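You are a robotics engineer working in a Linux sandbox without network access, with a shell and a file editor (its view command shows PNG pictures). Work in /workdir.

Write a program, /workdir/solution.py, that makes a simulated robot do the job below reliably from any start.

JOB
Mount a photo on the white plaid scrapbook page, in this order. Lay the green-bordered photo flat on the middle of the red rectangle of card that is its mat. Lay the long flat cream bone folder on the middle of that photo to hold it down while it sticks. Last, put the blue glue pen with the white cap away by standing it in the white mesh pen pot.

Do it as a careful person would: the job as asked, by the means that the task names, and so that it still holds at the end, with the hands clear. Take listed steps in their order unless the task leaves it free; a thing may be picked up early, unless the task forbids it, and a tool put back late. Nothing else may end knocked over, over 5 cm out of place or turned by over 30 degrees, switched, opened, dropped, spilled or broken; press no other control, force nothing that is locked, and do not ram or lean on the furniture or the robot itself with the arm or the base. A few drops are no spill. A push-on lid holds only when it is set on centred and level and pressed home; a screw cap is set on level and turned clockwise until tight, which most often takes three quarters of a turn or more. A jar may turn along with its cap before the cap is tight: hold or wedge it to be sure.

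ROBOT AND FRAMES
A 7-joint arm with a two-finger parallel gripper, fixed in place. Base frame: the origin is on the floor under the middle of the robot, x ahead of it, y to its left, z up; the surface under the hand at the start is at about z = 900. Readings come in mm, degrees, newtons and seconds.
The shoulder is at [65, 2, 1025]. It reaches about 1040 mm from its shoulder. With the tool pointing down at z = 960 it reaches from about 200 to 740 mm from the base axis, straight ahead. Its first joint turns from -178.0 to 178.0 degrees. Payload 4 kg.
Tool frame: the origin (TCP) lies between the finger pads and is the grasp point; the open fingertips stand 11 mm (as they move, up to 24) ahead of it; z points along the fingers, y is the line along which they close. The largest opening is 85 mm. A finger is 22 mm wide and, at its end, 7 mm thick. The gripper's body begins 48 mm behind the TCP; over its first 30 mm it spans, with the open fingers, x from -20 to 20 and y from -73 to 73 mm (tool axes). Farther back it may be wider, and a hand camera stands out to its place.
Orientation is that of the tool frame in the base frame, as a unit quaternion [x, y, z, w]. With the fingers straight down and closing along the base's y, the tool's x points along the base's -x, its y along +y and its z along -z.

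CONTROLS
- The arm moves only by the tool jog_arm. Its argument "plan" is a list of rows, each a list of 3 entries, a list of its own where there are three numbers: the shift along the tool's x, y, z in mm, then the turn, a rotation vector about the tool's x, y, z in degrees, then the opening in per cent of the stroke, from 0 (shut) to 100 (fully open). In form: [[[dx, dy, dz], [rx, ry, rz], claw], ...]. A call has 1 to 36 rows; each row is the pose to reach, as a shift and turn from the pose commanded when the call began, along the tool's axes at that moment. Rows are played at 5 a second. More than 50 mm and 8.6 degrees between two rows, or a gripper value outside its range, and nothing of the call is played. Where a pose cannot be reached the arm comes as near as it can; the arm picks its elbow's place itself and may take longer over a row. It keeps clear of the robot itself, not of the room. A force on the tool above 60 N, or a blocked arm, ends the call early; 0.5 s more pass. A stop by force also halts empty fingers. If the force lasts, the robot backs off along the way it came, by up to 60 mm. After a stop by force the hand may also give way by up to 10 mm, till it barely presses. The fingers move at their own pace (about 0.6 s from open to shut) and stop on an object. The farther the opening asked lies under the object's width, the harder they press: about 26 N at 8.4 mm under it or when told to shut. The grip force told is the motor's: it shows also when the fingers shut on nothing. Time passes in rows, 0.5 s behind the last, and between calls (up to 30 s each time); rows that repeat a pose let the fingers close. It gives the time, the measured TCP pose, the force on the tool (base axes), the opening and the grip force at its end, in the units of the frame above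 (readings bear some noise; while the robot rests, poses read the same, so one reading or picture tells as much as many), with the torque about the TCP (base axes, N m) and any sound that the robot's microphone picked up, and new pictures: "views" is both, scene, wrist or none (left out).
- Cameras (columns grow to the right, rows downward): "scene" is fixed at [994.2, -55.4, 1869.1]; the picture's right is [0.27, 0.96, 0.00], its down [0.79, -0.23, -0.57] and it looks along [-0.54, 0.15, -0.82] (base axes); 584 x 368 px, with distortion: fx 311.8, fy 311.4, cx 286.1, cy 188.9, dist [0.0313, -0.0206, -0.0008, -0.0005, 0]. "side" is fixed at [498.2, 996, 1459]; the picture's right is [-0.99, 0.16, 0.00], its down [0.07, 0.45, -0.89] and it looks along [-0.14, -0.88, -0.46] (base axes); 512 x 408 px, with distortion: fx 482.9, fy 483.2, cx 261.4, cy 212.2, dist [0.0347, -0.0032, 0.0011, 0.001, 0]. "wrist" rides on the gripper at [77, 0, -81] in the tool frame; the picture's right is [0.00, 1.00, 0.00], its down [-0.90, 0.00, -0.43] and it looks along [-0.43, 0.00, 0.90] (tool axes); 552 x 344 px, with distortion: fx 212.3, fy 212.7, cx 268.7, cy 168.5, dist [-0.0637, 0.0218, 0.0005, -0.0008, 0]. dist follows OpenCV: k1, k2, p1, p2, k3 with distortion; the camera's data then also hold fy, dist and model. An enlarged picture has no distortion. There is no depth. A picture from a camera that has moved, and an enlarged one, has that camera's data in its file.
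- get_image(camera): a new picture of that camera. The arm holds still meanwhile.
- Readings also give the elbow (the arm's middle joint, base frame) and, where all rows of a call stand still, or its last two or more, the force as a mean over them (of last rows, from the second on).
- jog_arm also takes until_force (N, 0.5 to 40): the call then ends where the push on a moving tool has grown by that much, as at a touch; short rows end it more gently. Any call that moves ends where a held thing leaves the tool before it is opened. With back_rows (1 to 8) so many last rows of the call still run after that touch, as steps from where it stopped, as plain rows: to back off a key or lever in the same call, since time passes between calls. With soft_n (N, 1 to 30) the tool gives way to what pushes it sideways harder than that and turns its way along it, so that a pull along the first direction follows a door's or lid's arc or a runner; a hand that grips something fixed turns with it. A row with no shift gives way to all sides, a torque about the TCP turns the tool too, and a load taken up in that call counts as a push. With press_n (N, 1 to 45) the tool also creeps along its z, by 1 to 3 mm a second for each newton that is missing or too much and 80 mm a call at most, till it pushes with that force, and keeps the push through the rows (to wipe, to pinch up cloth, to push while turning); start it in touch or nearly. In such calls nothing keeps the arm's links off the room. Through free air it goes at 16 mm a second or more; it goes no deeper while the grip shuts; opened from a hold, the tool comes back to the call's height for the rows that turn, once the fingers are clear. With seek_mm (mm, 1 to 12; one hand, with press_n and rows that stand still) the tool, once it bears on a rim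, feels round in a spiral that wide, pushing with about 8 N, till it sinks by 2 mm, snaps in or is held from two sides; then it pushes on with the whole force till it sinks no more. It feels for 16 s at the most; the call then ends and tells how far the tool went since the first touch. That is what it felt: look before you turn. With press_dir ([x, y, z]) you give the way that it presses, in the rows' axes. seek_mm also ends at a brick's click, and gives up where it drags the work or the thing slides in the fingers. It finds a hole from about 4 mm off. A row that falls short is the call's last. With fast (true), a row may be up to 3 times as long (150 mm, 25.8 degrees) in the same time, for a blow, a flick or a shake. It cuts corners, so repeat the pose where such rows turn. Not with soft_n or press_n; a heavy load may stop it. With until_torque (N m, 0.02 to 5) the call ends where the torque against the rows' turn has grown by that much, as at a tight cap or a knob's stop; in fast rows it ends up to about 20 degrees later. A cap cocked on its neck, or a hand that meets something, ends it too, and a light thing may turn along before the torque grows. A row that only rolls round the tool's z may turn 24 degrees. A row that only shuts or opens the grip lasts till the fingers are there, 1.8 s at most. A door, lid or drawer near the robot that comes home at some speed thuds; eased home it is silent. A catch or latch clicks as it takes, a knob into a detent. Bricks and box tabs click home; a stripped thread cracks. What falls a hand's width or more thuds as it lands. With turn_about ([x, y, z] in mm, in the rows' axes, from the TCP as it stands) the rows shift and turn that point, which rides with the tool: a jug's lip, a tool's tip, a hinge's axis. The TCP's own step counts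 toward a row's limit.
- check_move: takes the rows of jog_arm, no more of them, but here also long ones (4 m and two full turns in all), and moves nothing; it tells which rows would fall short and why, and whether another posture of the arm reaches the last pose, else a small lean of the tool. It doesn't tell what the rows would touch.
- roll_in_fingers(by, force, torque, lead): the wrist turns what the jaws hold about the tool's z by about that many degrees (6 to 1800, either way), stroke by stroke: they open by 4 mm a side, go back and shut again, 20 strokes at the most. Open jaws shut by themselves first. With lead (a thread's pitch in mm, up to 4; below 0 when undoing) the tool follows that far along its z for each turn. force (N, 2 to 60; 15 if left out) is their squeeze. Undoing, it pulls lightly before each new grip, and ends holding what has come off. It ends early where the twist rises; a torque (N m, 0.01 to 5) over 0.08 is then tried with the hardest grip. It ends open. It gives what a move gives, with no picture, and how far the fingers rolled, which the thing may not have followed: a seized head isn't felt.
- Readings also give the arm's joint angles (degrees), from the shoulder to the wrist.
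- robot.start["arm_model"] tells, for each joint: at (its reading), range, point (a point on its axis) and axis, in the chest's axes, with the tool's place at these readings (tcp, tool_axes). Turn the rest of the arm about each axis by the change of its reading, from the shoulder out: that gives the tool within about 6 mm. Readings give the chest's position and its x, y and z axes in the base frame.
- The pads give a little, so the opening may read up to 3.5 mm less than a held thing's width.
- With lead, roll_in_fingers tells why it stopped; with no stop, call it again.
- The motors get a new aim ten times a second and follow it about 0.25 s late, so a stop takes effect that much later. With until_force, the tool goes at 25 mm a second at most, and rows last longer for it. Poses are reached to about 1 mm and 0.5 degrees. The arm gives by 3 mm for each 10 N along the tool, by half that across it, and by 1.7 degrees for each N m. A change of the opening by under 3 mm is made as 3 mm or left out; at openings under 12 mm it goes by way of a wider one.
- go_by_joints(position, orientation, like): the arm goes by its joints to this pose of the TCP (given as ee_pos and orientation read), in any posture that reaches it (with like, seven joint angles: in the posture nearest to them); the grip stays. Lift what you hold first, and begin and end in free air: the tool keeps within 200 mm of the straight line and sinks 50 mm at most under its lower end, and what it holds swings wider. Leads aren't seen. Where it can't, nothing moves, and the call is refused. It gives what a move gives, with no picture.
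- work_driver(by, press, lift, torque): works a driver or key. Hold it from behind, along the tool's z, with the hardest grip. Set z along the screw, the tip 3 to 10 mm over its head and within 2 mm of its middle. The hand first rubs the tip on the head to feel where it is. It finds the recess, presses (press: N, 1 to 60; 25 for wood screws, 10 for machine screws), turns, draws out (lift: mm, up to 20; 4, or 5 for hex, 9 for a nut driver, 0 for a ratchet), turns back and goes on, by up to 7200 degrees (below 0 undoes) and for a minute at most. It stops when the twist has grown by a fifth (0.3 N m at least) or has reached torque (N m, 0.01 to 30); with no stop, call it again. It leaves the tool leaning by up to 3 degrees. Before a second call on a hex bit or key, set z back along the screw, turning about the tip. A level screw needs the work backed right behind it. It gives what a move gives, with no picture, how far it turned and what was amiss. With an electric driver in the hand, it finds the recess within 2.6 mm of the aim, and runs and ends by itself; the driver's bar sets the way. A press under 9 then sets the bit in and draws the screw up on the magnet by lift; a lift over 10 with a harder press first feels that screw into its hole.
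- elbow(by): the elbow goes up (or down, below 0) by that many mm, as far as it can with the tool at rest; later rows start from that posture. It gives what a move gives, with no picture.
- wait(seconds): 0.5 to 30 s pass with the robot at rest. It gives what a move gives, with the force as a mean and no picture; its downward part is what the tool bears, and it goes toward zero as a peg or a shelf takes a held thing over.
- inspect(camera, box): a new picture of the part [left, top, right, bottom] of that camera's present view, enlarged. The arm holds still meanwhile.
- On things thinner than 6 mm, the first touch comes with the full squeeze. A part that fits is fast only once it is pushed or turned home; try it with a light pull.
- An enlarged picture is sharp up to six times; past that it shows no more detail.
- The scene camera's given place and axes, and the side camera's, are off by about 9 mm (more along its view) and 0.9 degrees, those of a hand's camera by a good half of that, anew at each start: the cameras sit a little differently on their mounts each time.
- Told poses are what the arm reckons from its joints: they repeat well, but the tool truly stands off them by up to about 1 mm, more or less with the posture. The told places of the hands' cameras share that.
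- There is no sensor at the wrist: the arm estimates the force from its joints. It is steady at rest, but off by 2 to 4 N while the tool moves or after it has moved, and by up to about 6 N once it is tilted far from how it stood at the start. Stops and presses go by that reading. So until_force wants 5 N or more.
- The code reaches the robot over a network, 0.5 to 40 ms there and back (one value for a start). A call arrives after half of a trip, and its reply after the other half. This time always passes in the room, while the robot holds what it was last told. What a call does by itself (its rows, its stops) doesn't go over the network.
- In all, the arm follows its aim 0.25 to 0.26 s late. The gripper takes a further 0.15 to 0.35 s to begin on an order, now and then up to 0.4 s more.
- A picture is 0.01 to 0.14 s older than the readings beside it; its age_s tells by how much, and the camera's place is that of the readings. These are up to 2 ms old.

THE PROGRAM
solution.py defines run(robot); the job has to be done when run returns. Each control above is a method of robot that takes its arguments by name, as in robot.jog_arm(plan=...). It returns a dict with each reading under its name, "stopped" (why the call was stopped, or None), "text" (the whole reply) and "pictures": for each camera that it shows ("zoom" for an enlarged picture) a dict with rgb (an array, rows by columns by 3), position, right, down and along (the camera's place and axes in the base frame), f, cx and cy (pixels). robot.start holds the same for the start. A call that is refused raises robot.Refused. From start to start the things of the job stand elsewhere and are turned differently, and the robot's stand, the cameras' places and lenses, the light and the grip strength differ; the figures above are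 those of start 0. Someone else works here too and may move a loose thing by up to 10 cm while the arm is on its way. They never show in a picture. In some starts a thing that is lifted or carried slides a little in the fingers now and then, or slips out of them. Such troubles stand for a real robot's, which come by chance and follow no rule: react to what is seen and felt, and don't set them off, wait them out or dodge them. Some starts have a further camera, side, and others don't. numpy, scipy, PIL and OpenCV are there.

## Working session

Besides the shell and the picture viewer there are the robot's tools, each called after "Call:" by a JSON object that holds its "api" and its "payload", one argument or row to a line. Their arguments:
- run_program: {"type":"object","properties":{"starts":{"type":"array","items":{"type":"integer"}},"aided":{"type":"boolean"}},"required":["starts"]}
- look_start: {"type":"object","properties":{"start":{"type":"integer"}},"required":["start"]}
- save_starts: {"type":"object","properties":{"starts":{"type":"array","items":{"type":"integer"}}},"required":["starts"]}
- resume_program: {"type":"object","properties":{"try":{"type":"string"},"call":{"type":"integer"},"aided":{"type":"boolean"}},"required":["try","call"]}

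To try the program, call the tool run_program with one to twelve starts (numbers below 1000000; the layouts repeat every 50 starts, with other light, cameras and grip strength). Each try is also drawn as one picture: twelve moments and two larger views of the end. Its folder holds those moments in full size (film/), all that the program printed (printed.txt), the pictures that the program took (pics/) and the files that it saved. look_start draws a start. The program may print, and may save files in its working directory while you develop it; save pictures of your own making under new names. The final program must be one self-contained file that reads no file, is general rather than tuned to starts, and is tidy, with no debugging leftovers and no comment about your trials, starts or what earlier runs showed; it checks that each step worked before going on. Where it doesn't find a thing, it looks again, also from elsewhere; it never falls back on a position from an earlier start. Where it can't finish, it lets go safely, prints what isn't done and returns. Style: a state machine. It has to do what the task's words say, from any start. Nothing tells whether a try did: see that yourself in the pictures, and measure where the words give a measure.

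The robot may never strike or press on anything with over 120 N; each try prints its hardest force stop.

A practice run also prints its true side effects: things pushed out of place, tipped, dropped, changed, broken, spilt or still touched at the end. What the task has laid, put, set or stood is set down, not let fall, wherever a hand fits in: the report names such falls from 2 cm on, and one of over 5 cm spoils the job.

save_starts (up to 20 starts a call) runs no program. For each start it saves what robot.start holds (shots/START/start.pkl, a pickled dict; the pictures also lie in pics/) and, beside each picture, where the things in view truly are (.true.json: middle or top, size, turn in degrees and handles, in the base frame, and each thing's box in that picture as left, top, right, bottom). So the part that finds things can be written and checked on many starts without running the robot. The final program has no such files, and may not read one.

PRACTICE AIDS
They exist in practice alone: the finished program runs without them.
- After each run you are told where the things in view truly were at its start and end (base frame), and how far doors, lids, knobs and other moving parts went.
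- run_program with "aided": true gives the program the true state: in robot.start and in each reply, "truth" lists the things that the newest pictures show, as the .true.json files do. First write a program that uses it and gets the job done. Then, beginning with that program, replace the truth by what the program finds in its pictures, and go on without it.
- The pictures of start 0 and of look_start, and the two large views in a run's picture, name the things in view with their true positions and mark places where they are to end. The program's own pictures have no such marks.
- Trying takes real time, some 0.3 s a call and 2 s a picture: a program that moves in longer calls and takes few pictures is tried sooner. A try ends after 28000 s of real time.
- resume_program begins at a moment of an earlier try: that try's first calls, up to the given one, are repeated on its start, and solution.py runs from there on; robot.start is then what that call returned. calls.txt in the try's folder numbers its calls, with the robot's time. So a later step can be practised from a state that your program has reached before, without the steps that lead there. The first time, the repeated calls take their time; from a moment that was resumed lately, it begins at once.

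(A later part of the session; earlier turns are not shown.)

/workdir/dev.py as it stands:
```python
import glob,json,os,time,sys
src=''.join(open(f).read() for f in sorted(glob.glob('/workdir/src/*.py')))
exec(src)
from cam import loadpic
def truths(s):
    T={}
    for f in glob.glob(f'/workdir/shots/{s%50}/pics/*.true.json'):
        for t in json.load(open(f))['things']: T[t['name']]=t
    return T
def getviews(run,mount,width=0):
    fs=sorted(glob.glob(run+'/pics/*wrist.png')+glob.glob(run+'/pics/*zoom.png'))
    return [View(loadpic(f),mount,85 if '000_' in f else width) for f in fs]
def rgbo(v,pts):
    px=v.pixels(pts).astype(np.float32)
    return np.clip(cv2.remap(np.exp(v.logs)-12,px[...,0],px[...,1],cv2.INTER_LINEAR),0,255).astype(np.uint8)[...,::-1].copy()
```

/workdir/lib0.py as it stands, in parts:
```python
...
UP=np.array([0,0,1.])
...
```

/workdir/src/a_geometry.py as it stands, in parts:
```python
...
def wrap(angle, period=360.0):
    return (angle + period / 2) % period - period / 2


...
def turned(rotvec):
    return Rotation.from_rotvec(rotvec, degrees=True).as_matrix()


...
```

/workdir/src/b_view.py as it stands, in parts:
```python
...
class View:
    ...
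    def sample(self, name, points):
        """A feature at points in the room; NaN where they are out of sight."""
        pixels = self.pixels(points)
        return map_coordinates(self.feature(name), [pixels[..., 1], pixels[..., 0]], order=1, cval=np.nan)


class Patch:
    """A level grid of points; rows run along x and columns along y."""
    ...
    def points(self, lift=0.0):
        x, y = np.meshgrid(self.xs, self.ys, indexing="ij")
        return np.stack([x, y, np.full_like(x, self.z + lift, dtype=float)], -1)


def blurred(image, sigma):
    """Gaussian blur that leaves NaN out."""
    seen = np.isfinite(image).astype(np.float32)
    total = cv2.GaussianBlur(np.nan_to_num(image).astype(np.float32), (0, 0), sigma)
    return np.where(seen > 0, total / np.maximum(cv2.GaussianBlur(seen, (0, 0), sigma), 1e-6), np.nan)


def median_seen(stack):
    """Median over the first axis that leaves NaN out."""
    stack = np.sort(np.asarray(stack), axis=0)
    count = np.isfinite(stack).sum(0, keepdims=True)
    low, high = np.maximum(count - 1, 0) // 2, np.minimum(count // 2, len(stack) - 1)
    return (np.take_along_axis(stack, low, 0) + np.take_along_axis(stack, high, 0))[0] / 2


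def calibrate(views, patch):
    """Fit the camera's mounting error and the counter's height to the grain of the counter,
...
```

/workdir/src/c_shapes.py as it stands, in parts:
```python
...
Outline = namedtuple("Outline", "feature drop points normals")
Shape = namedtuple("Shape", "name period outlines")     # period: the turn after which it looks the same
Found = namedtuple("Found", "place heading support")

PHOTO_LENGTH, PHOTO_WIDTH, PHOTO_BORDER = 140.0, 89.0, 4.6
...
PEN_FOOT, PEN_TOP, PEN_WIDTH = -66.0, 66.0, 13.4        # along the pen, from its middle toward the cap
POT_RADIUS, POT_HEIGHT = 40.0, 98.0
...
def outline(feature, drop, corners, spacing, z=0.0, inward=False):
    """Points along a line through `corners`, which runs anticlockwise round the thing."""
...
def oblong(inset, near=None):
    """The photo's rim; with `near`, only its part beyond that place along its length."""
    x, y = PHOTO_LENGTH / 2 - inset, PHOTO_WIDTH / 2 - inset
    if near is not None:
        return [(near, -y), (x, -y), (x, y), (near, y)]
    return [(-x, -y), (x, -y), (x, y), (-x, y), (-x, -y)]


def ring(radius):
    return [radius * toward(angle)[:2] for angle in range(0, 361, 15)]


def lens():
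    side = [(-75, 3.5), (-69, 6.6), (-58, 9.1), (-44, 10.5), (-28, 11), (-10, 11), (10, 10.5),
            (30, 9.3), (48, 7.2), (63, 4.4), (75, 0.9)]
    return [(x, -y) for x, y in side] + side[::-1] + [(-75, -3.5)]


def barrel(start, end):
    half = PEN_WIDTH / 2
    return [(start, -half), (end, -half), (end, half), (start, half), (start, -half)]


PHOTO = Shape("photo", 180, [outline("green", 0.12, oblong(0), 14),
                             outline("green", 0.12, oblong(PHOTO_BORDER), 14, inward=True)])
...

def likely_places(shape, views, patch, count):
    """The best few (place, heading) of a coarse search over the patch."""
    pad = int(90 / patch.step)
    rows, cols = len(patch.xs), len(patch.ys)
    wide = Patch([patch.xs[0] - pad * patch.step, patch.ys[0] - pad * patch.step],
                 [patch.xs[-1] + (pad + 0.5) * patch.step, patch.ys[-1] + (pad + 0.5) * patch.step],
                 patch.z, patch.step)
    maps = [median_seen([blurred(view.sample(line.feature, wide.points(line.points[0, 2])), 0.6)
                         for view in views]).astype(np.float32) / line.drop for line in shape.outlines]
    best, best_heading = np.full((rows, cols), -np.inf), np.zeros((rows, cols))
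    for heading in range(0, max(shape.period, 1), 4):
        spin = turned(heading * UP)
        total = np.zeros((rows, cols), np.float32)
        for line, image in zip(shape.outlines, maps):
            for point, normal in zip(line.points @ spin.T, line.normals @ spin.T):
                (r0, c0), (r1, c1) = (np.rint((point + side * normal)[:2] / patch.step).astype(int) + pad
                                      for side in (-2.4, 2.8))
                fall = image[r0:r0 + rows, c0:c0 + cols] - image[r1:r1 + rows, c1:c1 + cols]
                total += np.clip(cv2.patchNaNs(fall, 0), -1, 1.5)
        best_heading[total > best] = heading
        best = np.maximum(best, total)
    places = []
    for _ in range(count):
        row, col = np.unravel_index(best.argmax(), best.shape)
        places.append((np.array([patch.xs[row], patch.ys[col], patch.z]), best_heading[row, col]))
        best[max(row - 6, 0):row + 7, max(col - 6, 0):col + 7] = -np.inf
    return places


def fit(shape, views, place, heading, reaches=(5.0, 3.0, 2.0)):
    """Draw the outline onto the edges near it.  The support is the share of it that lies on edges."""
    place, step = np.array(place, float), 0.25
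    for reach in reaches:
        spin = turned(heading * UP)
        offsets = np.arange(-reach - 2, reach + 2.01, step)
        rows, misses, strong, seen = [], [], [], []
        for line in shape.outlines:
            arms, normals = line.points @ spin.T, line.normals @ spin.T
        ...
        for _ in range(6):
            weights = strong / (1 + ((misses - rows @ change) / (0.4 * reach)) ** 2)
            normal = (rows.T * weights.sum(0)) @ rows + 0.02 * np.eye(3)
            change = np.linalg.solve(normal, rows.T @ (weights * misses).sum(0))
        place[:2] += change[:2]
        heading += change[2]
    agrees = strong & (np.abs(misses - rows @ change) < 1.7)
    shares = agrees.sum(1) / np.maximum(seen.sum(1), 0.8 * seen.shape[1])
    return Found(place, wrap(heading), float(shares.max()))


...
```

View /workdir/v/a.png

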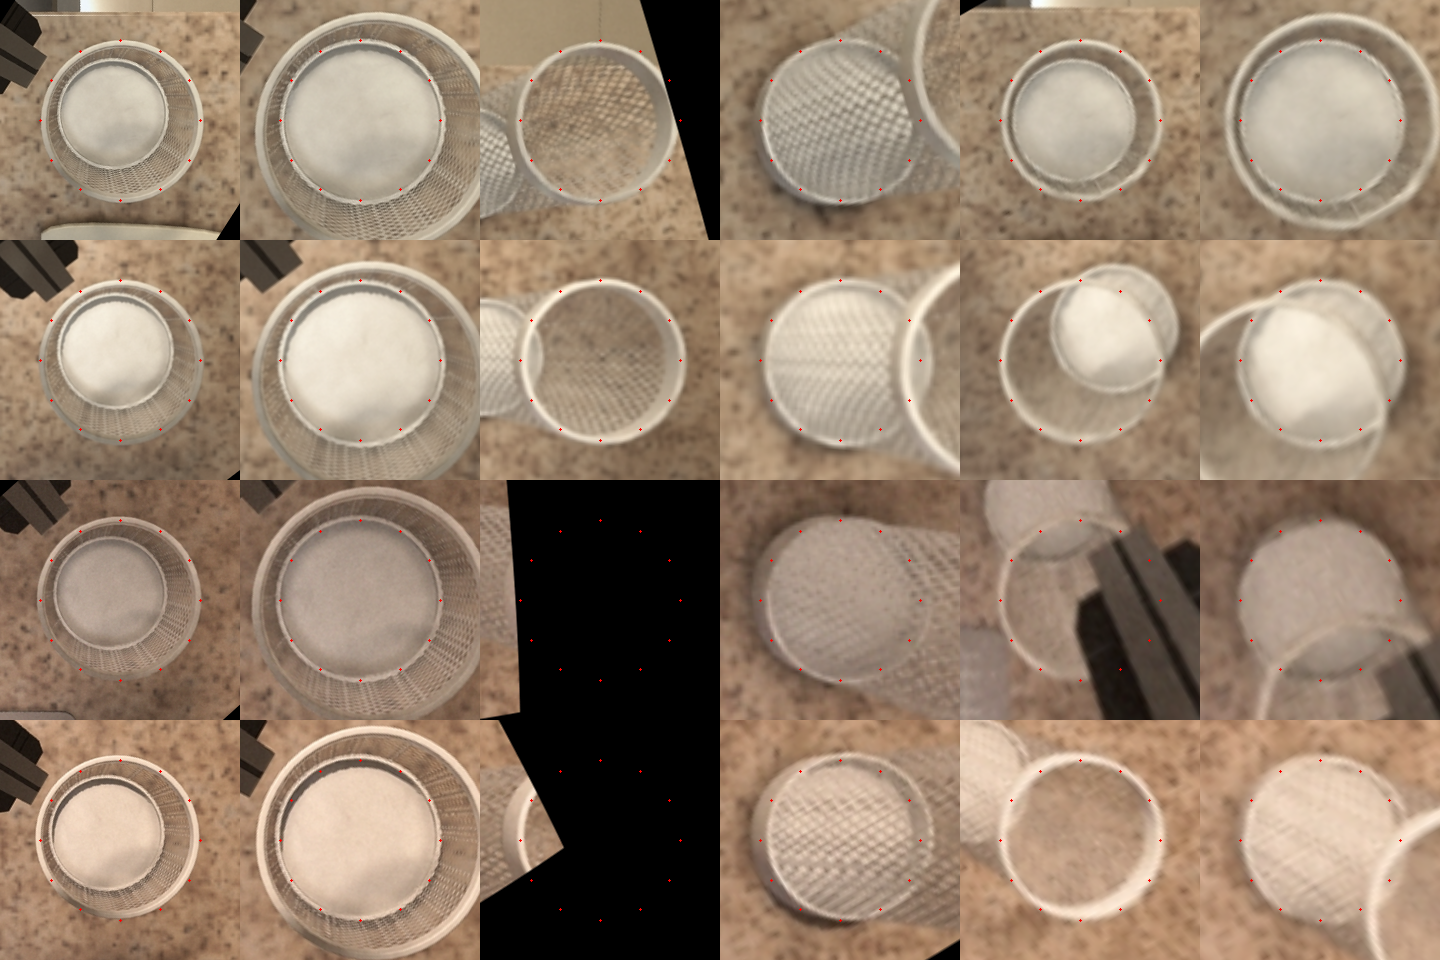

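```bash
cd /workdir; python3 - <<'E'
import re
p='src/c_shapes.py'; s=open(p).read()
s=s.replace('''Shape = namedtuple("Shape", "name period outlines")     # period: the turn after which it looks the same
''','''# At the points of a fill a feature lies between `low` and `high`, and within `spread` of its median.
Fill = namedtuple("Fill", "feature low high spread points")
Shape = namedtuple("Shape", "name period outlines fills")   # period: the turn after which it looks the same
''')
a=s.index('PHOTO = Shape'); b=s.index('def likely_places')
s=s[:a]+'''def dots(start, end, offsets, z=0.0):
    return np.array([(x, y, z) for x in np.linspace(start, end, 12) for y in offsets])


PHOTO = Shape("photo", 180,
              [outline("green", 0.12, oblong(0), 14), outline("green", 0.1, oblong(PHOTO_BORDER), 14, inward=True)],
              [Fill("green", -9, 0.02, 9, dots(-55, 55, (30, -30)))])
MAT = Shape("red mat", 180, [outline("red", 0.2, oblong(0), 10)],
            [Fill("red", 0.2, 9, 0.3, dots(-60, 60, (-35, 0, 35)))])
FOLDER = Shape("bone folder", 360, [outline("pale", 0.13, lens(), 8, z=4.0)],
               [Fill("rosy", -0.12, 0.25, 0.05, dots(-62, 52, (-2.5, 2.5), z=6.0))])
PEN = Shape("glue pen", 360,
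            [outline("blue", 0.25, barrel(PEN_FOOT, 8.5), 6), outline("white", 0.12, barrel(21.5, PEN_TOP), 9)],
            [Fill("blue", 0.15, 9, 9, dots(PEN_FOOT + 4, 5, (-2.5, 2.5))),
             Fill("blue", -0.6, 0.3, 0.15, dots(26, PEN_TOP - 4, (-2, 2)))])
POT = Shape("pen pot", 0,
            [outline("grey", 0.1, ring(POT_RADIUS + 1), 20, z=POT_HEIGHT - 2),
             outline("grey", 0.1, ring(POT_RADIUS + 0.5), 20, z=6.0)],
            [Fill("rosy", -0.12, 0.25, 0.1, dots(-22, 22, (-20, 0, 20), z=4.0))])


'''+s[b:]
s=s.replace('''    return Found(place, wrap(heading), float(shares.max()))
''','''    shares *= [filled(shape, view, place, heading) for view in views]
    return Found(place, wrap(heading), float(shares.max()))


def filled(shape, view, place, heading):
    """The share of the shape's inside that has the right colour."""
    share = 1.0
    for fill in shape.fills:
        values = view.sample(fill.feature, place + fill.points @ turned(heading * UP).T)
        values = values[np.isfinite(values)]
        if len(values) < 4:
            return 0.0
        even = np.abs(values - np.median(values)) < fill.spread
        share *= np.mean(even & (values > fill.low) & (values < fill.high))
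    return share
''')
s=s.replace('''def fit(shape, views, place, heading, reaches=(5.0, 3.0, 2.0)):''','''def fit(shape, views, place, heading, reaches=(5.0, 3.5, 3.0)):''')
open(p,'w').write(s)
p='src/b_view.py'; s=open(p).read()
s=s.replace('''    "light"''','''    "grey": lambda r, g, b: 1.6 * b - r,
    "light"''')
open(p,'w').write(s)
E
python3 t.py | cut -c1-125
cat > t2.py <<'E'
from dev import *
rows=[]
for s in [1,4,10]:
    m=np.zeros(6); V=getviews(f'runs/008_start{s}',m); T=truths(s)
    r=calibrate(V[:5],Patch((150,-450),(620,650),900,1.5)); m[:]=r[0]; z=r[1]
    P=Patch((60,-450),(620,650),z,2.0); G=P.points()
    f=lambda n: median_seen([blurred(v.sample(n,G),1.5) for v in V[:5]])
    rosy,tan=f('rosy'),f('tan')
    def tex(v):
        l=v.sample('light',G); return blurred(np.abs(blurred(l,0.7)-blurred(l,2.5)),2.0)
    tx=median_seen([tex(v) for v in V[:5]])
    sh=lambda a,lo,hi: np.clip(np.nan_to_num((a-lo)/(hi-lo))*255,0,255).astype(np.uint8)
    rows.append(np.hstack([sh(rosy,-.1,.6),sh(tan,-.1,.6),sh(tx,0,.06)]))
cv2.imwrite('v/a.png',np.vstack(rows))
E
python3 t2.py
```

```text
1 red matte    1.2    0.8  -0.1 s0.98 2nd 0.68 |    0.7    0.8  -0.1 s0.97 |    0.4    0.2  -0.0 s0.97 1.1s
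1 green mat    0.4    0.7   0.3 s0.67 2nd 0.40 |    0.6    0.4   0.3 s0.70 |    0.3   -0.1   0.3 s0.80 1.6s
1 bone fold    0.1    1.7   0.7 s1.00 2nd 0.88 |    0.7    2.3   0.7 s1.00 |    0.7    1.6   0.6 s0.98 2.0s
1 pen pot      0.0    1.6   0.0 s0.85 2nd 0.21 |    0.9    1.8   0.0 s0.82 |    1.0    1.4  -0.0 s0.80 0.7s
1 glue pen     1.9    0.5  -0.3 s1.00 2nd 0.82 |    0.7    0.5  -0.1 s1.00 |    0.5    0.3  -0.4 s1.00 2.2s
2 red matte    0.8    1.2  -0.1 s0.96 2nd 0.39 |    0.2    0.8  -0.3 s0.97 |   -0.0    0.2  -0.1 s0.97 1.4s
2 green mat    0.9    1.6   0.3 s0.56 2nd 0.34 |    0.4    0.4   0.4 s0.57 |   -0.2   -0.0   0.2 s0.81 1.6s
2 bone fold    0.9    0.8   0.5 s1.00 2nd 0.88 |    1.2    0.7   0.4 s1.00 |    1.2    0.2   0.4 s1.00 1.4s
2 pen pot     -0.9    1.6  -0.0 s0.55 2nd 0.35 |    0.5    1.2  -0.0 s0.68 |    0.7    0.6   0.0 s0.68 0.4s
2 glue pen   -56.6   -4.7 177.6 s0.60 2nd 0.53 |   -0.1    0.8  -0.1 s1.00 |   -0.1    0.5  -0.4 s1.00 1.5s
4 red matte    1.8    0.6   0.0 s0.98 2nd 0.41 |    0.9    0.4  -0.1 s0.97 |    0.5   -0.1  -0.1 s0.97 0.9s
4 green mat    0.8    0.9   0.5 s0.48 2nd 0.31 |    0.8    0.4   0.2 s0.52 |    0.1   -0.2   0.3 s0.81 1.2s
4 bone fold    0.6    0.8   0.4 s0.90 2nd 0.58 |    0.5   -0.2   0.7 s0.93 |    0.8   -0.6   0.4 s0.95 1.3s
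4 pen pot      1.6    1.1  -0.0 s0.52 2nd 0.17 |    0.4    0.3   0.0 s0.58 |    1.8    0.6   0.0 s0.69 0.4s
4 glue pen     2.2   -1.0  -0.4 s0.85 2nd 0.80 |    0.1    0.2  -0.0 s0.97 |   -0.0    0.0  -0.3 s1.00 1.5s
5 red matte   -1.7   -0.2   0.0 s0.98 2nd 0.60 |   -2.1    0.0  -0.2 s0.95 |   -2.1   -0.4  -0.1 s0.95 1.0s
5 green mat   -0.9    0.0   0.2 s0.54 2nd 0.32 |   -1.4   -0.1   0.5 s0.60 |   -2.0   -0.7   0.3 s0.84 1.4s
5 bone fold   -1.4    0.3   0.1 s0.98 2nd 0.45 |    0.5    0.9   0.0 s0.97 |   -0.0   -0.1   0.1 s0.98 1.4s
5 pen pot     -1.7    0.9  -0.0 s0.56 2nd 0.21 |   -0.7    0.4   0.0 s0.64 |   -0.5   -0.2   0.0 s0.83 0.4s
5 glue pen    -0.1   -0.1  -0.6 s1.00 2nd 0.80 |   -1.7    0.4   0.0 s1.00 |   -1.6    0.2  -0.4 s1.00 1.5s
7 red matte   -0.3    0.0   0.0 s1.00 2nd 0.50 |   -0.0   -0.2  -0.1 s0.95 |   -0.4   -0.6  -0.0 s0.97 0.9s
7 green mat   -0.2   -0.3   0.1 s0.68 2nd 0.37 |    0.1   -1.0   0.5 s0.74 |   -0.3   -1.3   0.4 s0.86 1.3s
7 bone fold    0.3   -0.3   0.2 s0.98 2nd 0.79 |    0.5   -0.1   0.1 s1.00 |    0.7   -0.7   0.2 s1.00 1.3s
7 pen pot     -1.8    1.0   0.0 s0.67 2nd 0.31 |   -0.7    0.7  -0.0 s0.78 |   -0.3    0.4  -0.0 s0.83 0.4s
7 glue pen     1.2   -0.5  -0.3 s1.00 2nd 0.82 |    0.2    0.1  -0.0 s1.00 |   -0.1   -0.4  -0.4 s1.00 1.5s
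10 red matte   -2.6    0.7  -0.1 s0.98 2nd 0.48 |   -2.9    0.0  -0.1 s0.97 |   -2.8   -0.5  -0.1 s0.97 0.9s
10 green mat   -1.7    0.9  -0.3 s0.54 2nd 0.29 |   -2.5   -0.2  -0.6 s0.60 |   -2.6   -0.9  -0.2 s0.83 1.3s
10 bone fold   -2.0   -0.1  -0.1 s1.00 2nd 0.88 |   -1.9   -1.3  -0.3 s0.95 |   -1.4   -2.0  -0.3 s0.98 1.3s
10 pen pot     -2.9    0.5  -0.0 s0.71 2nd 0.24 |   -2.0   -0.8  -0.0 s0.87 |   -1.9   -1.2   0.0 s0.93 0.5s
10 glue pen    -2.6    1.9  -0.7 s0.87 2nd 0.80 |   -2.8    1.0  -0.0 s1.00 |   -2.8    0.6  -0.4 s0.97 1.5s
```

View /workdir/v/a.png

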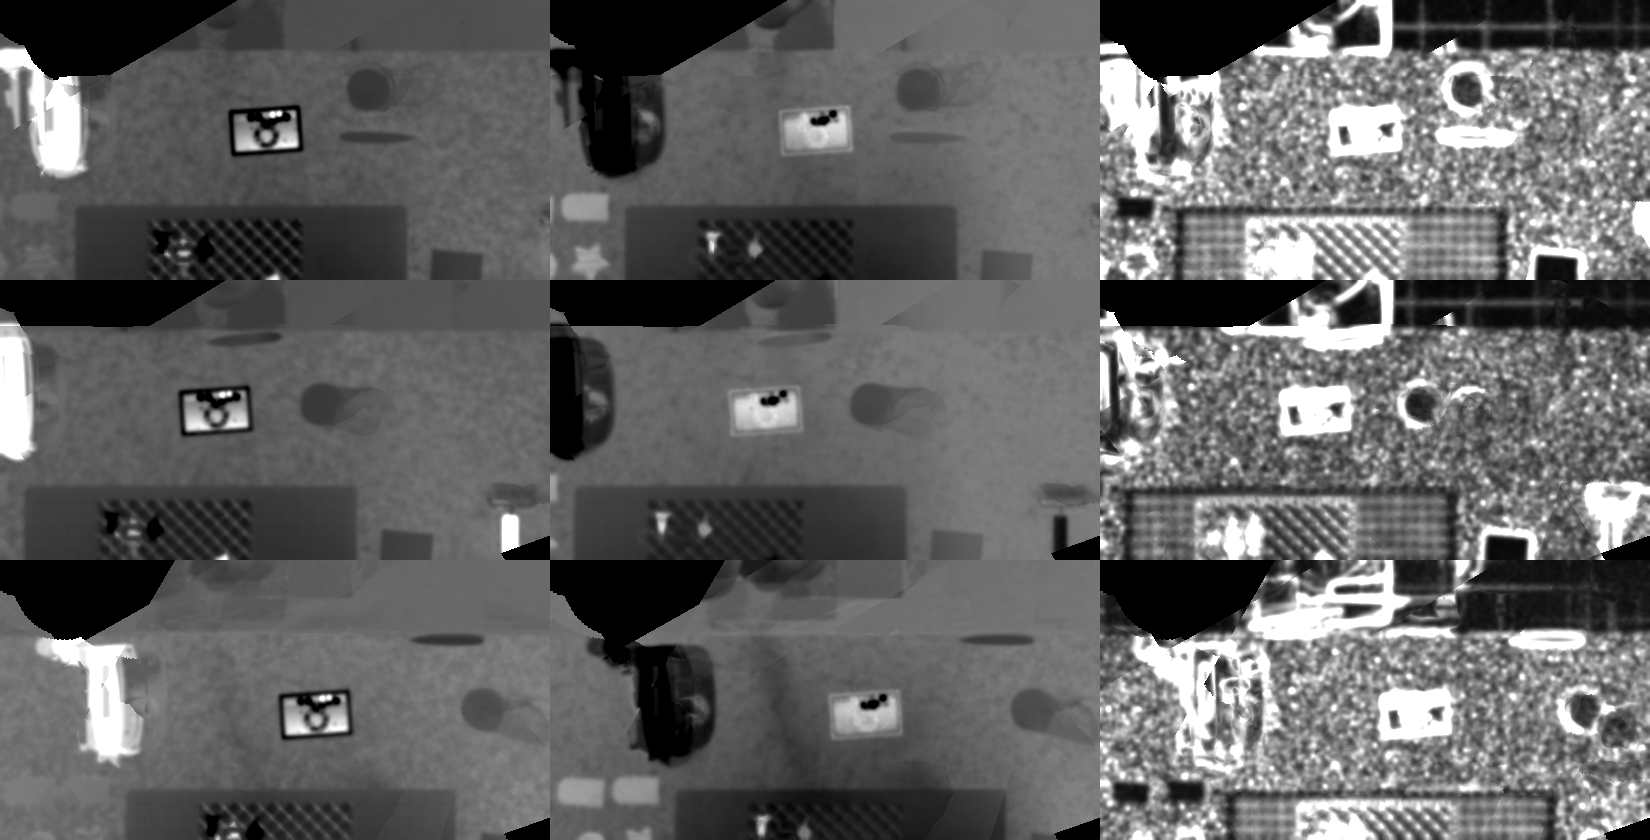

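```bash
cd /workdir; ls; for f in src/*.py; do echo "=== $f"; cat $f; done
```

```text
cam.py
dev.py
e.py
kin.py
lib0.py
mont.py
pics
runs
shots
solution.py
src
start0
t.py
t2.py
tab.py
v
=== src/a_geometry.py
"""Mount a photo on a scrapbook page, weigh it down with the bone folder and put the glue pen away.

The photo is too thin to pinch off the counter, so it is slid part way over the counter's edge and
taken by its faces.  The pen is laid down once on the way, so that it can be stood cap up.
All things are found with the wrist camera.  Lengths are mm and angles degrees, in the base frame.
"""
from collections import namedtuple

import cv2
import numpy as np
from scipy.ndimage import gaussian_filter1d, map_coordinates
from scipy.optimize import least_squares, minimize
from scipy.spatial.transform import Rotation

UP = np.array([0.0, 0.0, 1.0])
COUNTER_Z = 900.0       # nominal; it is measured by sight and then by touch
STROKE = 85.0
CAMERA_PLACE = np.array([77.0, 0.0, -81.0])      # of the wrist camera, in tool axes
CAMERA_AXES = np.array([[0.0, 1.0, 0.0], [-0.903, 0.0, -0.43], [-0.43, 0.0, 0.903]]).T


# ------------------------------------------------------------------ geometry

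def unit(v):
    return np.asarray(v, float) / np.linalg.norm(v)


def toward(heading):
    """Level unit vector."""
    return np.array([np.cos(np.radians(heading)), np.sin(np.radians(heading)), 0.0])


def heading_of(v):
    return float(np.degrees(np.arctan2(v[1], v[0])))


def wrap(angle, period=360.0):
    return (angle + period / 2) % period - period / 2


def at_height(point, z):
    return np.array([point[0], point[1], z], float)


def turned(rotvec):
    return Rotation.from_rotvec(rotvec, degrees=True).as_matrix()


def turn_between(first, second):
    """Rotation vector, in the axes of `first`, that leads to `second`."""
    return Rotation.from_matrix(first.T @ second).as_rotvec(degrees=True)


def leaning(heading, lean):
    """Tool axes with a level closing line: the fingers point down and `lean` toward `heading`,
    and the camera is on the side of `heading`."""
    z = toward(heading) * np.sin(np.radians(lean)) - UP * np.cos(np.radians(lean))
    y = toward(heading - 90)
    return np.column_stack([np.cross(y, z), y, z])


def flat_jaws(heading, pitch):
    """Tool axes with one finger above the other: they point along `heading`, `pitch` downward."""
    z = toward(heading) * np.cos(np.radians(pitch)) - UP * np.sin(np.radians(pitch))
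    x = toward(heading - 90)
    return np.column_stack([x, np.cross(z, x), z])


def tip_ahead(width):
    """How far the fingertips stand ahead of the TCP; they swing on links of 57.5 mm."""
    return float(np.sqrt(57.5 ** 2 - (width / 2 - 5.5) ** 2) - 33.0)


def hand_balls(width):
    """The gripper as balls in tool axes: rows of x, y, z and radius."""
    tip, half = tip_ahead(width), width / 2
    knuckle = np.array([55 + 7 * width / STROKE, -63 - 18 * width / STROKE])
    joint = np.array([half + 25.5, tip - 51])
    chain = [(half + 3.5, tip - back, 6, 5) for back in (5, 13, 21, 29)]
    chain += [(half + 8, tip - 38, 6, 9), (half + 16, tip - 46, 7, 9)]
    chain += [(*(joint + share * (knuckle - joint)), 6, 8) for share in np.linspace(0, 1, 6)]
    inner, root = np.array([half + 7.5, tip - 44]), np.array([13.0, -77.0])
    chain += [(*(inner + share * (root - inner)), 12, 8) for share in np.linspace(0.15, 1, 6)]
    balls = [(sx * x, sy * y, z, r) for y, z, x, r in chain for sx in (-1, 1) for sy in (-1, 1)]
    balls += [(0, y, -85, 22) for y in (-30, 0, 30)]
    balls += [(0, 0, z, 42 if z > -150 else 48) for z in range(-120, -340, -30)]
    balls += [(82, 0, -90, 24), (-48, 0, -85, 24), (-48, 0, -105, 24), (55, 0, -152, 34)]
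    return np.array(balls, float)
=== src/b_view.py


# ------------------------------------------------------------------ pictures

FEATURES = {            # of the logarithms of red, green and blue, so that exposure cancels out
    "green": lambda r, g, b: g - np.maximum(r, b),
    "red": lambda r, g, b: r - 1.5 * g + 0.5 * b,
    "blue": lambda r, g, b: b - r,
    "pale": lambda r, g, b: 2 * g - r,
    "white": lambda r, g, b: np.minimum(r, b),
    "grey": lambda r, g, b: 1.6 * b - r,
    "light": lambda r, g, b: g,
    "rosy": lambda r, g, b: r - g,
    "tan": lambda r, g, b: g - b,
}


class View:
    """One wrist picture.  `mount` is the shared error of the camera's mounting (shift, turn)."""

    def __init__(self, picture, mount, width):
        self.told_place = np.array(picture["position"], float)
        self.told_axes = np.column_stack([unit(picture[k]) for k in ("right", "down", "along")])
        self.focal = np.array([picture["f"], picture.get("fy", picture["f"])], float)
        self.centre = np.array([picture["cx"], picture["cy"]], float)
        self.dist = np.array(picture.get("dist", np.zeros(5)), float)
        self.mount = mount
        self.logs = np.log(np.asarray(picture["rgb"], np.float32) + 12)
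        self.size = np.array(self.logs.shape[1::-1])
        self.hidden = self._hand_mask(width)
        self._features = {}

    def pose(self, mount=None):
        mount = self.mount if mount is None else mount
        return self.told_place + self.told_axes @ mount[:3], self.told_axes @ turned(mount[3:])

    def _pixels(self, local):
        depth = np.maximum(local[..., 2], 1.0)
        x, y = np.clip(local[..., 0] / depth, -2, 2), np.clip(local[..., 1] / depth, -2, 2)
        k1, k2, p1, p2, k3 = self.dist
        r2 = x * x + y * y
        gain = 1 + r2 * (k1 + r2 * (k2 + r2 * k3))
        bent = np.stack([x * gain + 2 * p1 * x * y + p2 * (r2 + 2 * x * x),
                         y * gain + p1 * (r2 + 2 * y * y) + 2 * p2 * x * y], -1)
        return np.where(local[..., 2:] > 1, self.centre + self.focal * bent, -1e3)

    def _hand_mask(self, width):
        balls = hand_balls(width)
        balls = balls[balls[:, 3] < 23]
        local = (balls[:, :3] - CAMERA_PLACE) @ CAMERA_AXES
        mask = np.zeros(self.logs.shape[:2], np.uint8)
        for pixel, depth, radius in zip(self._pixels(local), local[:, 2], balls[:, 3]):
            if depth > 35:
                size = int(self.focal[0] * (radius + 6) / depth)
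                cv2.circle(mask, (int(pixel[0]), int(pixel[1])), size, 1, -1)
        return mask

    def pixels(self, points):
        place, axes = self.pose()
        return self._pixels((np.asarray(points) - place) @ axes)

    def rays(self, points):
        """Directions, in the camera's axes, in which the points are seen."""
        place, axes = self.pose()
        return (np.asarray(points) - place) @ axes

    def feature(self, name):
        """The feature's picture, NaN where the hand is in the way."""
        if name not in self._features:
            value = FEATURES[name](*np.moveaxis(self.logs, -1, 0))
            self._features[name] = np.where(self.hidden > 0, np.nan, value).astype(np.float32)
        return self._features[name]

    def sample(self, name, points):
        """A feature at points in the room; NaN where they are out of sight."""
        pixels = self.pixels(points)
        return map_coordinates(self.feature(name), [pixels[..., 1], pixels[..., 0]], order=1, cval=np.nan)


class Patch:
    """A level grid of points; rows run along x and columns along y."""

    def __init__(self, low, high, z, step):
        self.xs, self.ys = (np.arange(low[i], high[i], step) for i in (0, 1))
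        self.z, self.step = z, step

    def points(self, lift=0.0):
        x, y = np.meshgrid(self.xs, self.ys, indexing="ij")
        return np.stack([x, y, np.full_like(x, self.z + lift, dtype=float)], -1)


def blurred(image, sigma):
    """Gaussian blur that leaves NaN out."""
    seen = np.isfinite(image).astype(np.float32)
    total = cv2.GaussianBlur(np.nan_to_num(image).astype(np.float32), (0, 0), sigma)
    return np.where(seen > 0, total / np.maximum(cv2.GaussianBlur(seen, (0, 0), sigma), 1e-6), np.nan)


def median_seen(stack):
    """Median over the first axis that leaves NaN out."""
    stack = np.sort(np.asarray(stack), axis=0)
    count = np.isfinite(stack).sum(0, keepdims=True)
    low, high = np.maximum(count - 1, 0) // 2, np.minimum(count // 2, len(stack) - 1)
    return (np.take_along_axis(stack, low, 0) + np.take_along_axis(stack, high, 0))[0] / 2


def calibrate(views, patch):
    """Fit the camera's mounting error and the counter's height to the grain of the counter,
    matched between views.  Returns (mount, height), or None if too little matches."""
    half, reach = 14, 11
    grid = patch.points()
    maps = []
    for view in views:
        light = view.sample("light", grid)
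        stone = blurred(view.sample("blue", grid), 4) < -0.17
        maps.append(np.where(stone, blurred(light, 0.8) - blurred(light, 6), np.nan).astype(np.float32))
    pairs = []
    for i in range(len(views)):
        for j in range(i):
            for row in range(half + reach, len(patch.xs) - half - reach, 20):
                for col in range(half + reach, len(patch.ys) - half - reach, 20):
                    wide = half + reach
                    small = maps[i][row - half:row + half + 1, col - half:col + half + 1]
                    large = maps[j][row - wide:row + wide + 1, col - wide:col + wide + 1]
                    if np.isnan(small).any() or np.isnan(large).any():
                        continue
                    score = cv2.matchTemplate(large, small, cv2.TM_CCOEFF_NORMED)
                    r, c = np.unravel_index(score.argmax(), score.shape)
                    if score[r, c] < 0.6 or min(r, c) == 0 or max(r, c) == 2 * reach:
                        continue
                    shift = [r - reach + peak_offset(score[r - 1:r + 2, c]),
                             c - reach + peak_offset(score[r, c - 1:c + 2]), 0]
                    here = grid[row, col]
                    pairs.append((i, j, views[i].rays(here), views[j].rays(here + patch.step * np.array(shift))))
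    if len(pairs) < 25:
        return None
    first, second, rays_first, rays_second = map(np.array, zip(*pairs))

    def misfit(guess):
        places, axes = map(np.array, zip(*(view.pose(guess[:6]) for view in views)))

        def on_counter(index, rays):
            way = np.einsum("nij,nj->ni", axes[index], rays)
            return places[index, :2] + way[:, :2] * ((guess[6] - places[index, 2]) / way[:, 2])[:, None]

        prior = np.r_[guess[:3] / 5, guess[3:6] / 0.6, (guess[6] - COUNTER_Z) / 3]
        return np.r_[(on_counter(first, rays_first) - on_counter(second, rays_second)).ravel(), 0.5 * prior]

    guess = np.r_[views[0].mount, patch.z]
    for loss in ("soft_l1", "cauchy"):
        guess = least_squares(misfit, guess, loss=loss, f_scale=0.6).x
    if np.median(np.abs(misfit(guess))) > 1.0:
        return None
    return guess[:6], float(guess[6])


def peak_offset(three):
    """Where the parabola through three samples peaks, from the middle one."""
    bend = three[0] - 2 * three[1] + three[2]
    return float(0.5 * (three[0] - three[2]) / bend) if bend < 0 else 0.0
=== src/c_shapes.py


# ------------------------------------------------------------------ finding things by their outlines

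# At each point of an outline a feature falls, in the way of the normal, by at least `drop`.
Outline = namedtuple("Outline", "feature drop points normals")
# At the points of a fill a feature lies between `low` and `high`, and within `spread` of its median.
Fill = namedtuple("Fill", "feature low high spread points")
Shape = namedtuple("Shape", "name period outlines fills")   # period: the turn after which it looks the same
Found = namedtuple("Found", "place heading support")

PHOTO_LENGTH, PHOTO_WIDTH, PHOTO_BORDER = 140.0, 89.0, 4.6
FOLDER_LENGTH, FOLDER_WIDTH = 150.0, 22.0
PEN_FOOT, PEN_TOP, PEN_WIDTH = -66.0, 66.0, 13.4        # along the pen, from its middle toward the cap
POT_RADIUS, POT_HEIGHT = 40.0, 98.0
PAGE_RISE = 3.4                                         # the mat's top above the counter


def outline(feature, drop, corners, spacing, z=0.0, inward=False):
    """Points along a line through `corners`, which runs anticlockwise round the thing."""
    points, normals = [], []
    for start, end in zip(np.array(corners[:-1], float), np.array(corners[1:], float)):
        way = end - start
        count = max(1, round(np.linalg.norm(way) / spacing))
        for share in (np.arange(count) + 0.5) / count:
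            points.append([*(start + share * way), z])
            normals.append(unit([way[1], -way[0], 0]) * (-1 if inward else 1))
    return Outline(feature, drop, np.array(points), np.array(normals))


def oblong(inset, near=None):
    """The photo's rim; with `near`, only its part beyond that place along its length."""
    x, y = PHOTO_LENGTH / 2 - inset, PHOTO_WIDTH / 2 - inset
    if near is not None:
        return [(near, -y), (x, -y), (x, y), (near, y)]
    return [(-x, -y), (x, -y), (x, y), (-x, y), (-x, -y)]


def ring(radius):
    return [radius * toward(angle)[:2] for angle in range(0, 361, 15)]


def lens():
    side = [(-75, 3.5), (-69, 6.6), (-58, 9.1), (-44, 10.5), (-28, 11), (-10, 11), (10, 10.5),
            (30, 9.3), (48, 7.2), (63, 4.4), (75, 0.9)]
    return [(x, -y) for x, y in side] + side[::-1] + [(-75, -3.5)]


def barrel(start, end):
    half = PEN_WIDTH / 2
    return [(start, -half), (end, -half), (end, half), (start, half), (start, -half)]


def dots(start, end, offsets, z=0.0):
    return np.array([(x, y, z) for x in np.linspace(start, end, 12) for y in offsets])


PHOTO = Shape("photo", 180,
              [outline("green", 0.12, oblong(0), 14), outline("green", 0.1, oblong(PHOTO_BORDER), 14, inward=True)],
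              [Fill("green", -9, 0.02, 9, dots(-55, 55, (30, -30)))])
MAT = Shape("red mat", 180, [outline("red", 0.2, oblong(0), 10)],
            [Fill("red", 0.2, 9, 0.3, dots(-60, 60, (-35, 0, 35)))])
FOLDER = Shape("bone folder", 360, [outline("pale", 0.13, lens(), 8, z=4.0)],
               [Fill("rosy", -0.12, 0.25, 0.05, dots(-62, 52, (-2.5, 2.5), z=6.0))])
PEN = Shape("glue pen", 360,
            [outline("blue", 0.25, barrel(PEN_FOOT, 8.5), 6), outline("white", 0.12, barrel(21.5, PEN_TOP), 9)],
            [Fill("blue", 0.15, 9, 9, dots(PEN_FOOT + 4, 5, (-2.5, 2.5))),
             Fill("blue", -0.6, 0.3, 0.15, dots(26, PEN_TOP - 4, (-2, 2)))])
POT = Shape("pen pot", 0,
            [outline("grey", 0.1, ring(POT_RADIUS + 1), 20, z=POT_HEIGHT - 2),
             outline("grey", 0.1, ring(POT_RADIUS + 0.5), 20, z=6.0)],
            [Fill("rosy", -0.12, 0.25, 0.1, dots(-22, 22, (-20, 0, 20), z=4.0))])


def likely_places(shape, views, patch, count):
    """The best few (place, heading) of a coarse search over the patch."""
    pad = int(90 / patch.step)
    rows, cols = len(patch.xs), len(patch.ys)
    wide = Patch([patch.xs[0] - pad * patch.step, patch.ys[0] - pad * patch.step],
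                 [patch.xs[-1] + (pad + 0.5) * patch.step, patch.ys[-1] + (pad + 0.5) * patch.step],
                 patch.z, patch.step)
    maps = [median_seen([blurred(view.sample(line.feature, wide.points(line.points[0, 2])), 0.6)
                         for view in views]).astype(np.float32) / line.drop for line in shape.outlines]
    best, best_heading = np.full((rows, cols), -np.inf), np.zeros((rows, cols))
    for heading in range(0, max(shape.period, 1), 4):
        spin = turned(heading * UP)
        total = np.zeros((rows, cols), np.float32)
        for line, image in zip(shape.outlines, maps):
            for point, normal in zip(line.points @ spin.T, line.normals @ spin.T):
                (r0, c0), (r1, c1) = (np.rint((point + side * normal)[:2] / patch.step).astype(int) + pad
                                      for side in (-2.4, 2.8))
                fall = image[r0:r0 + rows, c0:c0 + cols] - image[r1:r1 + rows, c1:c1 + cols]
                total += np.clip(cv2.patchNaNs(fall, 0), -1, 1.5)
        best_heading[total > best] = heading
        best = np.maximum(best, total)
    places = []
    for _ in range(count):
        row, col = np.unravel_index(best.argmax(), best.shape)
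        places.append((np.array([patch.xs[row], patch.ys[col], patch.z]), best_heading[row, col]))
        best[max(row - 6, 0):row + 7, max(col - 6, 0):col + 7] = -np.inf
    return places


def fit(shape, views, place, heading, reaches=(5.0, 3.5, 3.0)):
    """Draw the outline onto the edges near it.  The support is the share of it that lies on edges."""
    place, step = np.array(place, float), 0.25
    for reach in reaches:
        spin = turned(heading * UP)
        offsets = np.arange(-reach - 2, reach + 2.01, step)
        rows, misses, strong, seen = [], [], [], []
        for line in shape.outlines:
            arms, normals = line.points @ spin.T, line.normals @ spin.T
            along = np.cross(normals, UP)[:, None, None] * np.array([-1.5, 0, 1.5])[:, None]
            probes = place + arms[:, None, None] + normals[:, None, None] * offsets[:, None, None] + along
            profiles = np.array([view.sample(line.feature, probes).mean(-1) for view in views])
            visible = np.isfinite(profiles).all(-1)
            profiles = gaussian_filter1d(np.nan_to_num(profiles), 2.0, axis=-1)
            slope = -np.gradient(profiles, axis=-1)[..., 8:-8]
            edge = slope.argmax(-1)[..., None]
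            fall = np.take_along_axis(profiles[..., :-16] - profiles[..., 16:], edge, -1)[..., 0]
            edge = edge[..., 0]
            strong.append(visible & (fall > 0.7 * line.drop) & (edge > 0) & (edge < slope.shape[-1] - 1))
            misses.append(offsets[8:-8][edge])
            seen.append(visible)
            rows.append(np.column_stack([normals[:, :2], np.cross(arms, normals)[:, 2] * np.pi / 180]))
        rows, misses, strong, seen = np.vstack(rows), np.hstack(misses), np.hstack(strong), np.hstack(seen)
        change = np.zeros(3)
        for _ in range(6):
            weights = strong / (1 + ((misses - rows @ change) / (0.4 * reach)) ** 2)
            normal = (rows.T * weights.sum(0)) @ rows + 0.02 * np.eye(3)
            change = np.linalg.solve(normal, rows.T @ (weights * misses).sum(0))
        place[:2] += change[:2]
        heading += change[2]
    agrees = strong & (np.abs(misses - rows @ change) < 1.7)
    shares = agrees.sum(1) / np.maximum(seen.sum(1), 0.8 * seen.shape[1])
    shares *= [filled(shape, view, place, heading) for view in views]
    return Found(place, wrap(heading), float(shares.max()))


def filled(shape, view, place, heading):
    """The share of the shape's inside that has the right colour."""
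    share = 1.0
    for fill in shape.fills:
        values = view.sample(fill.feature, place + fill.points @ turned(heading * UP).T)
        values = values[np.isfinite(values)]
        if len(values) < 4:
            return 0.0
        even = np.abs(values - np.median(values)) < fill.spread
        share *= np.mean(even & (values > fill.low) & (values < fill.high))
    return share


def find(shape, views, patch):
    """The best supported pose of the shape in the patch."""
    fits = [fit(shape, views, place, heading) for place, heading in likely_places(shape, views, patch, 4)]
    return max(fits, key=lambda found: found.support)
```

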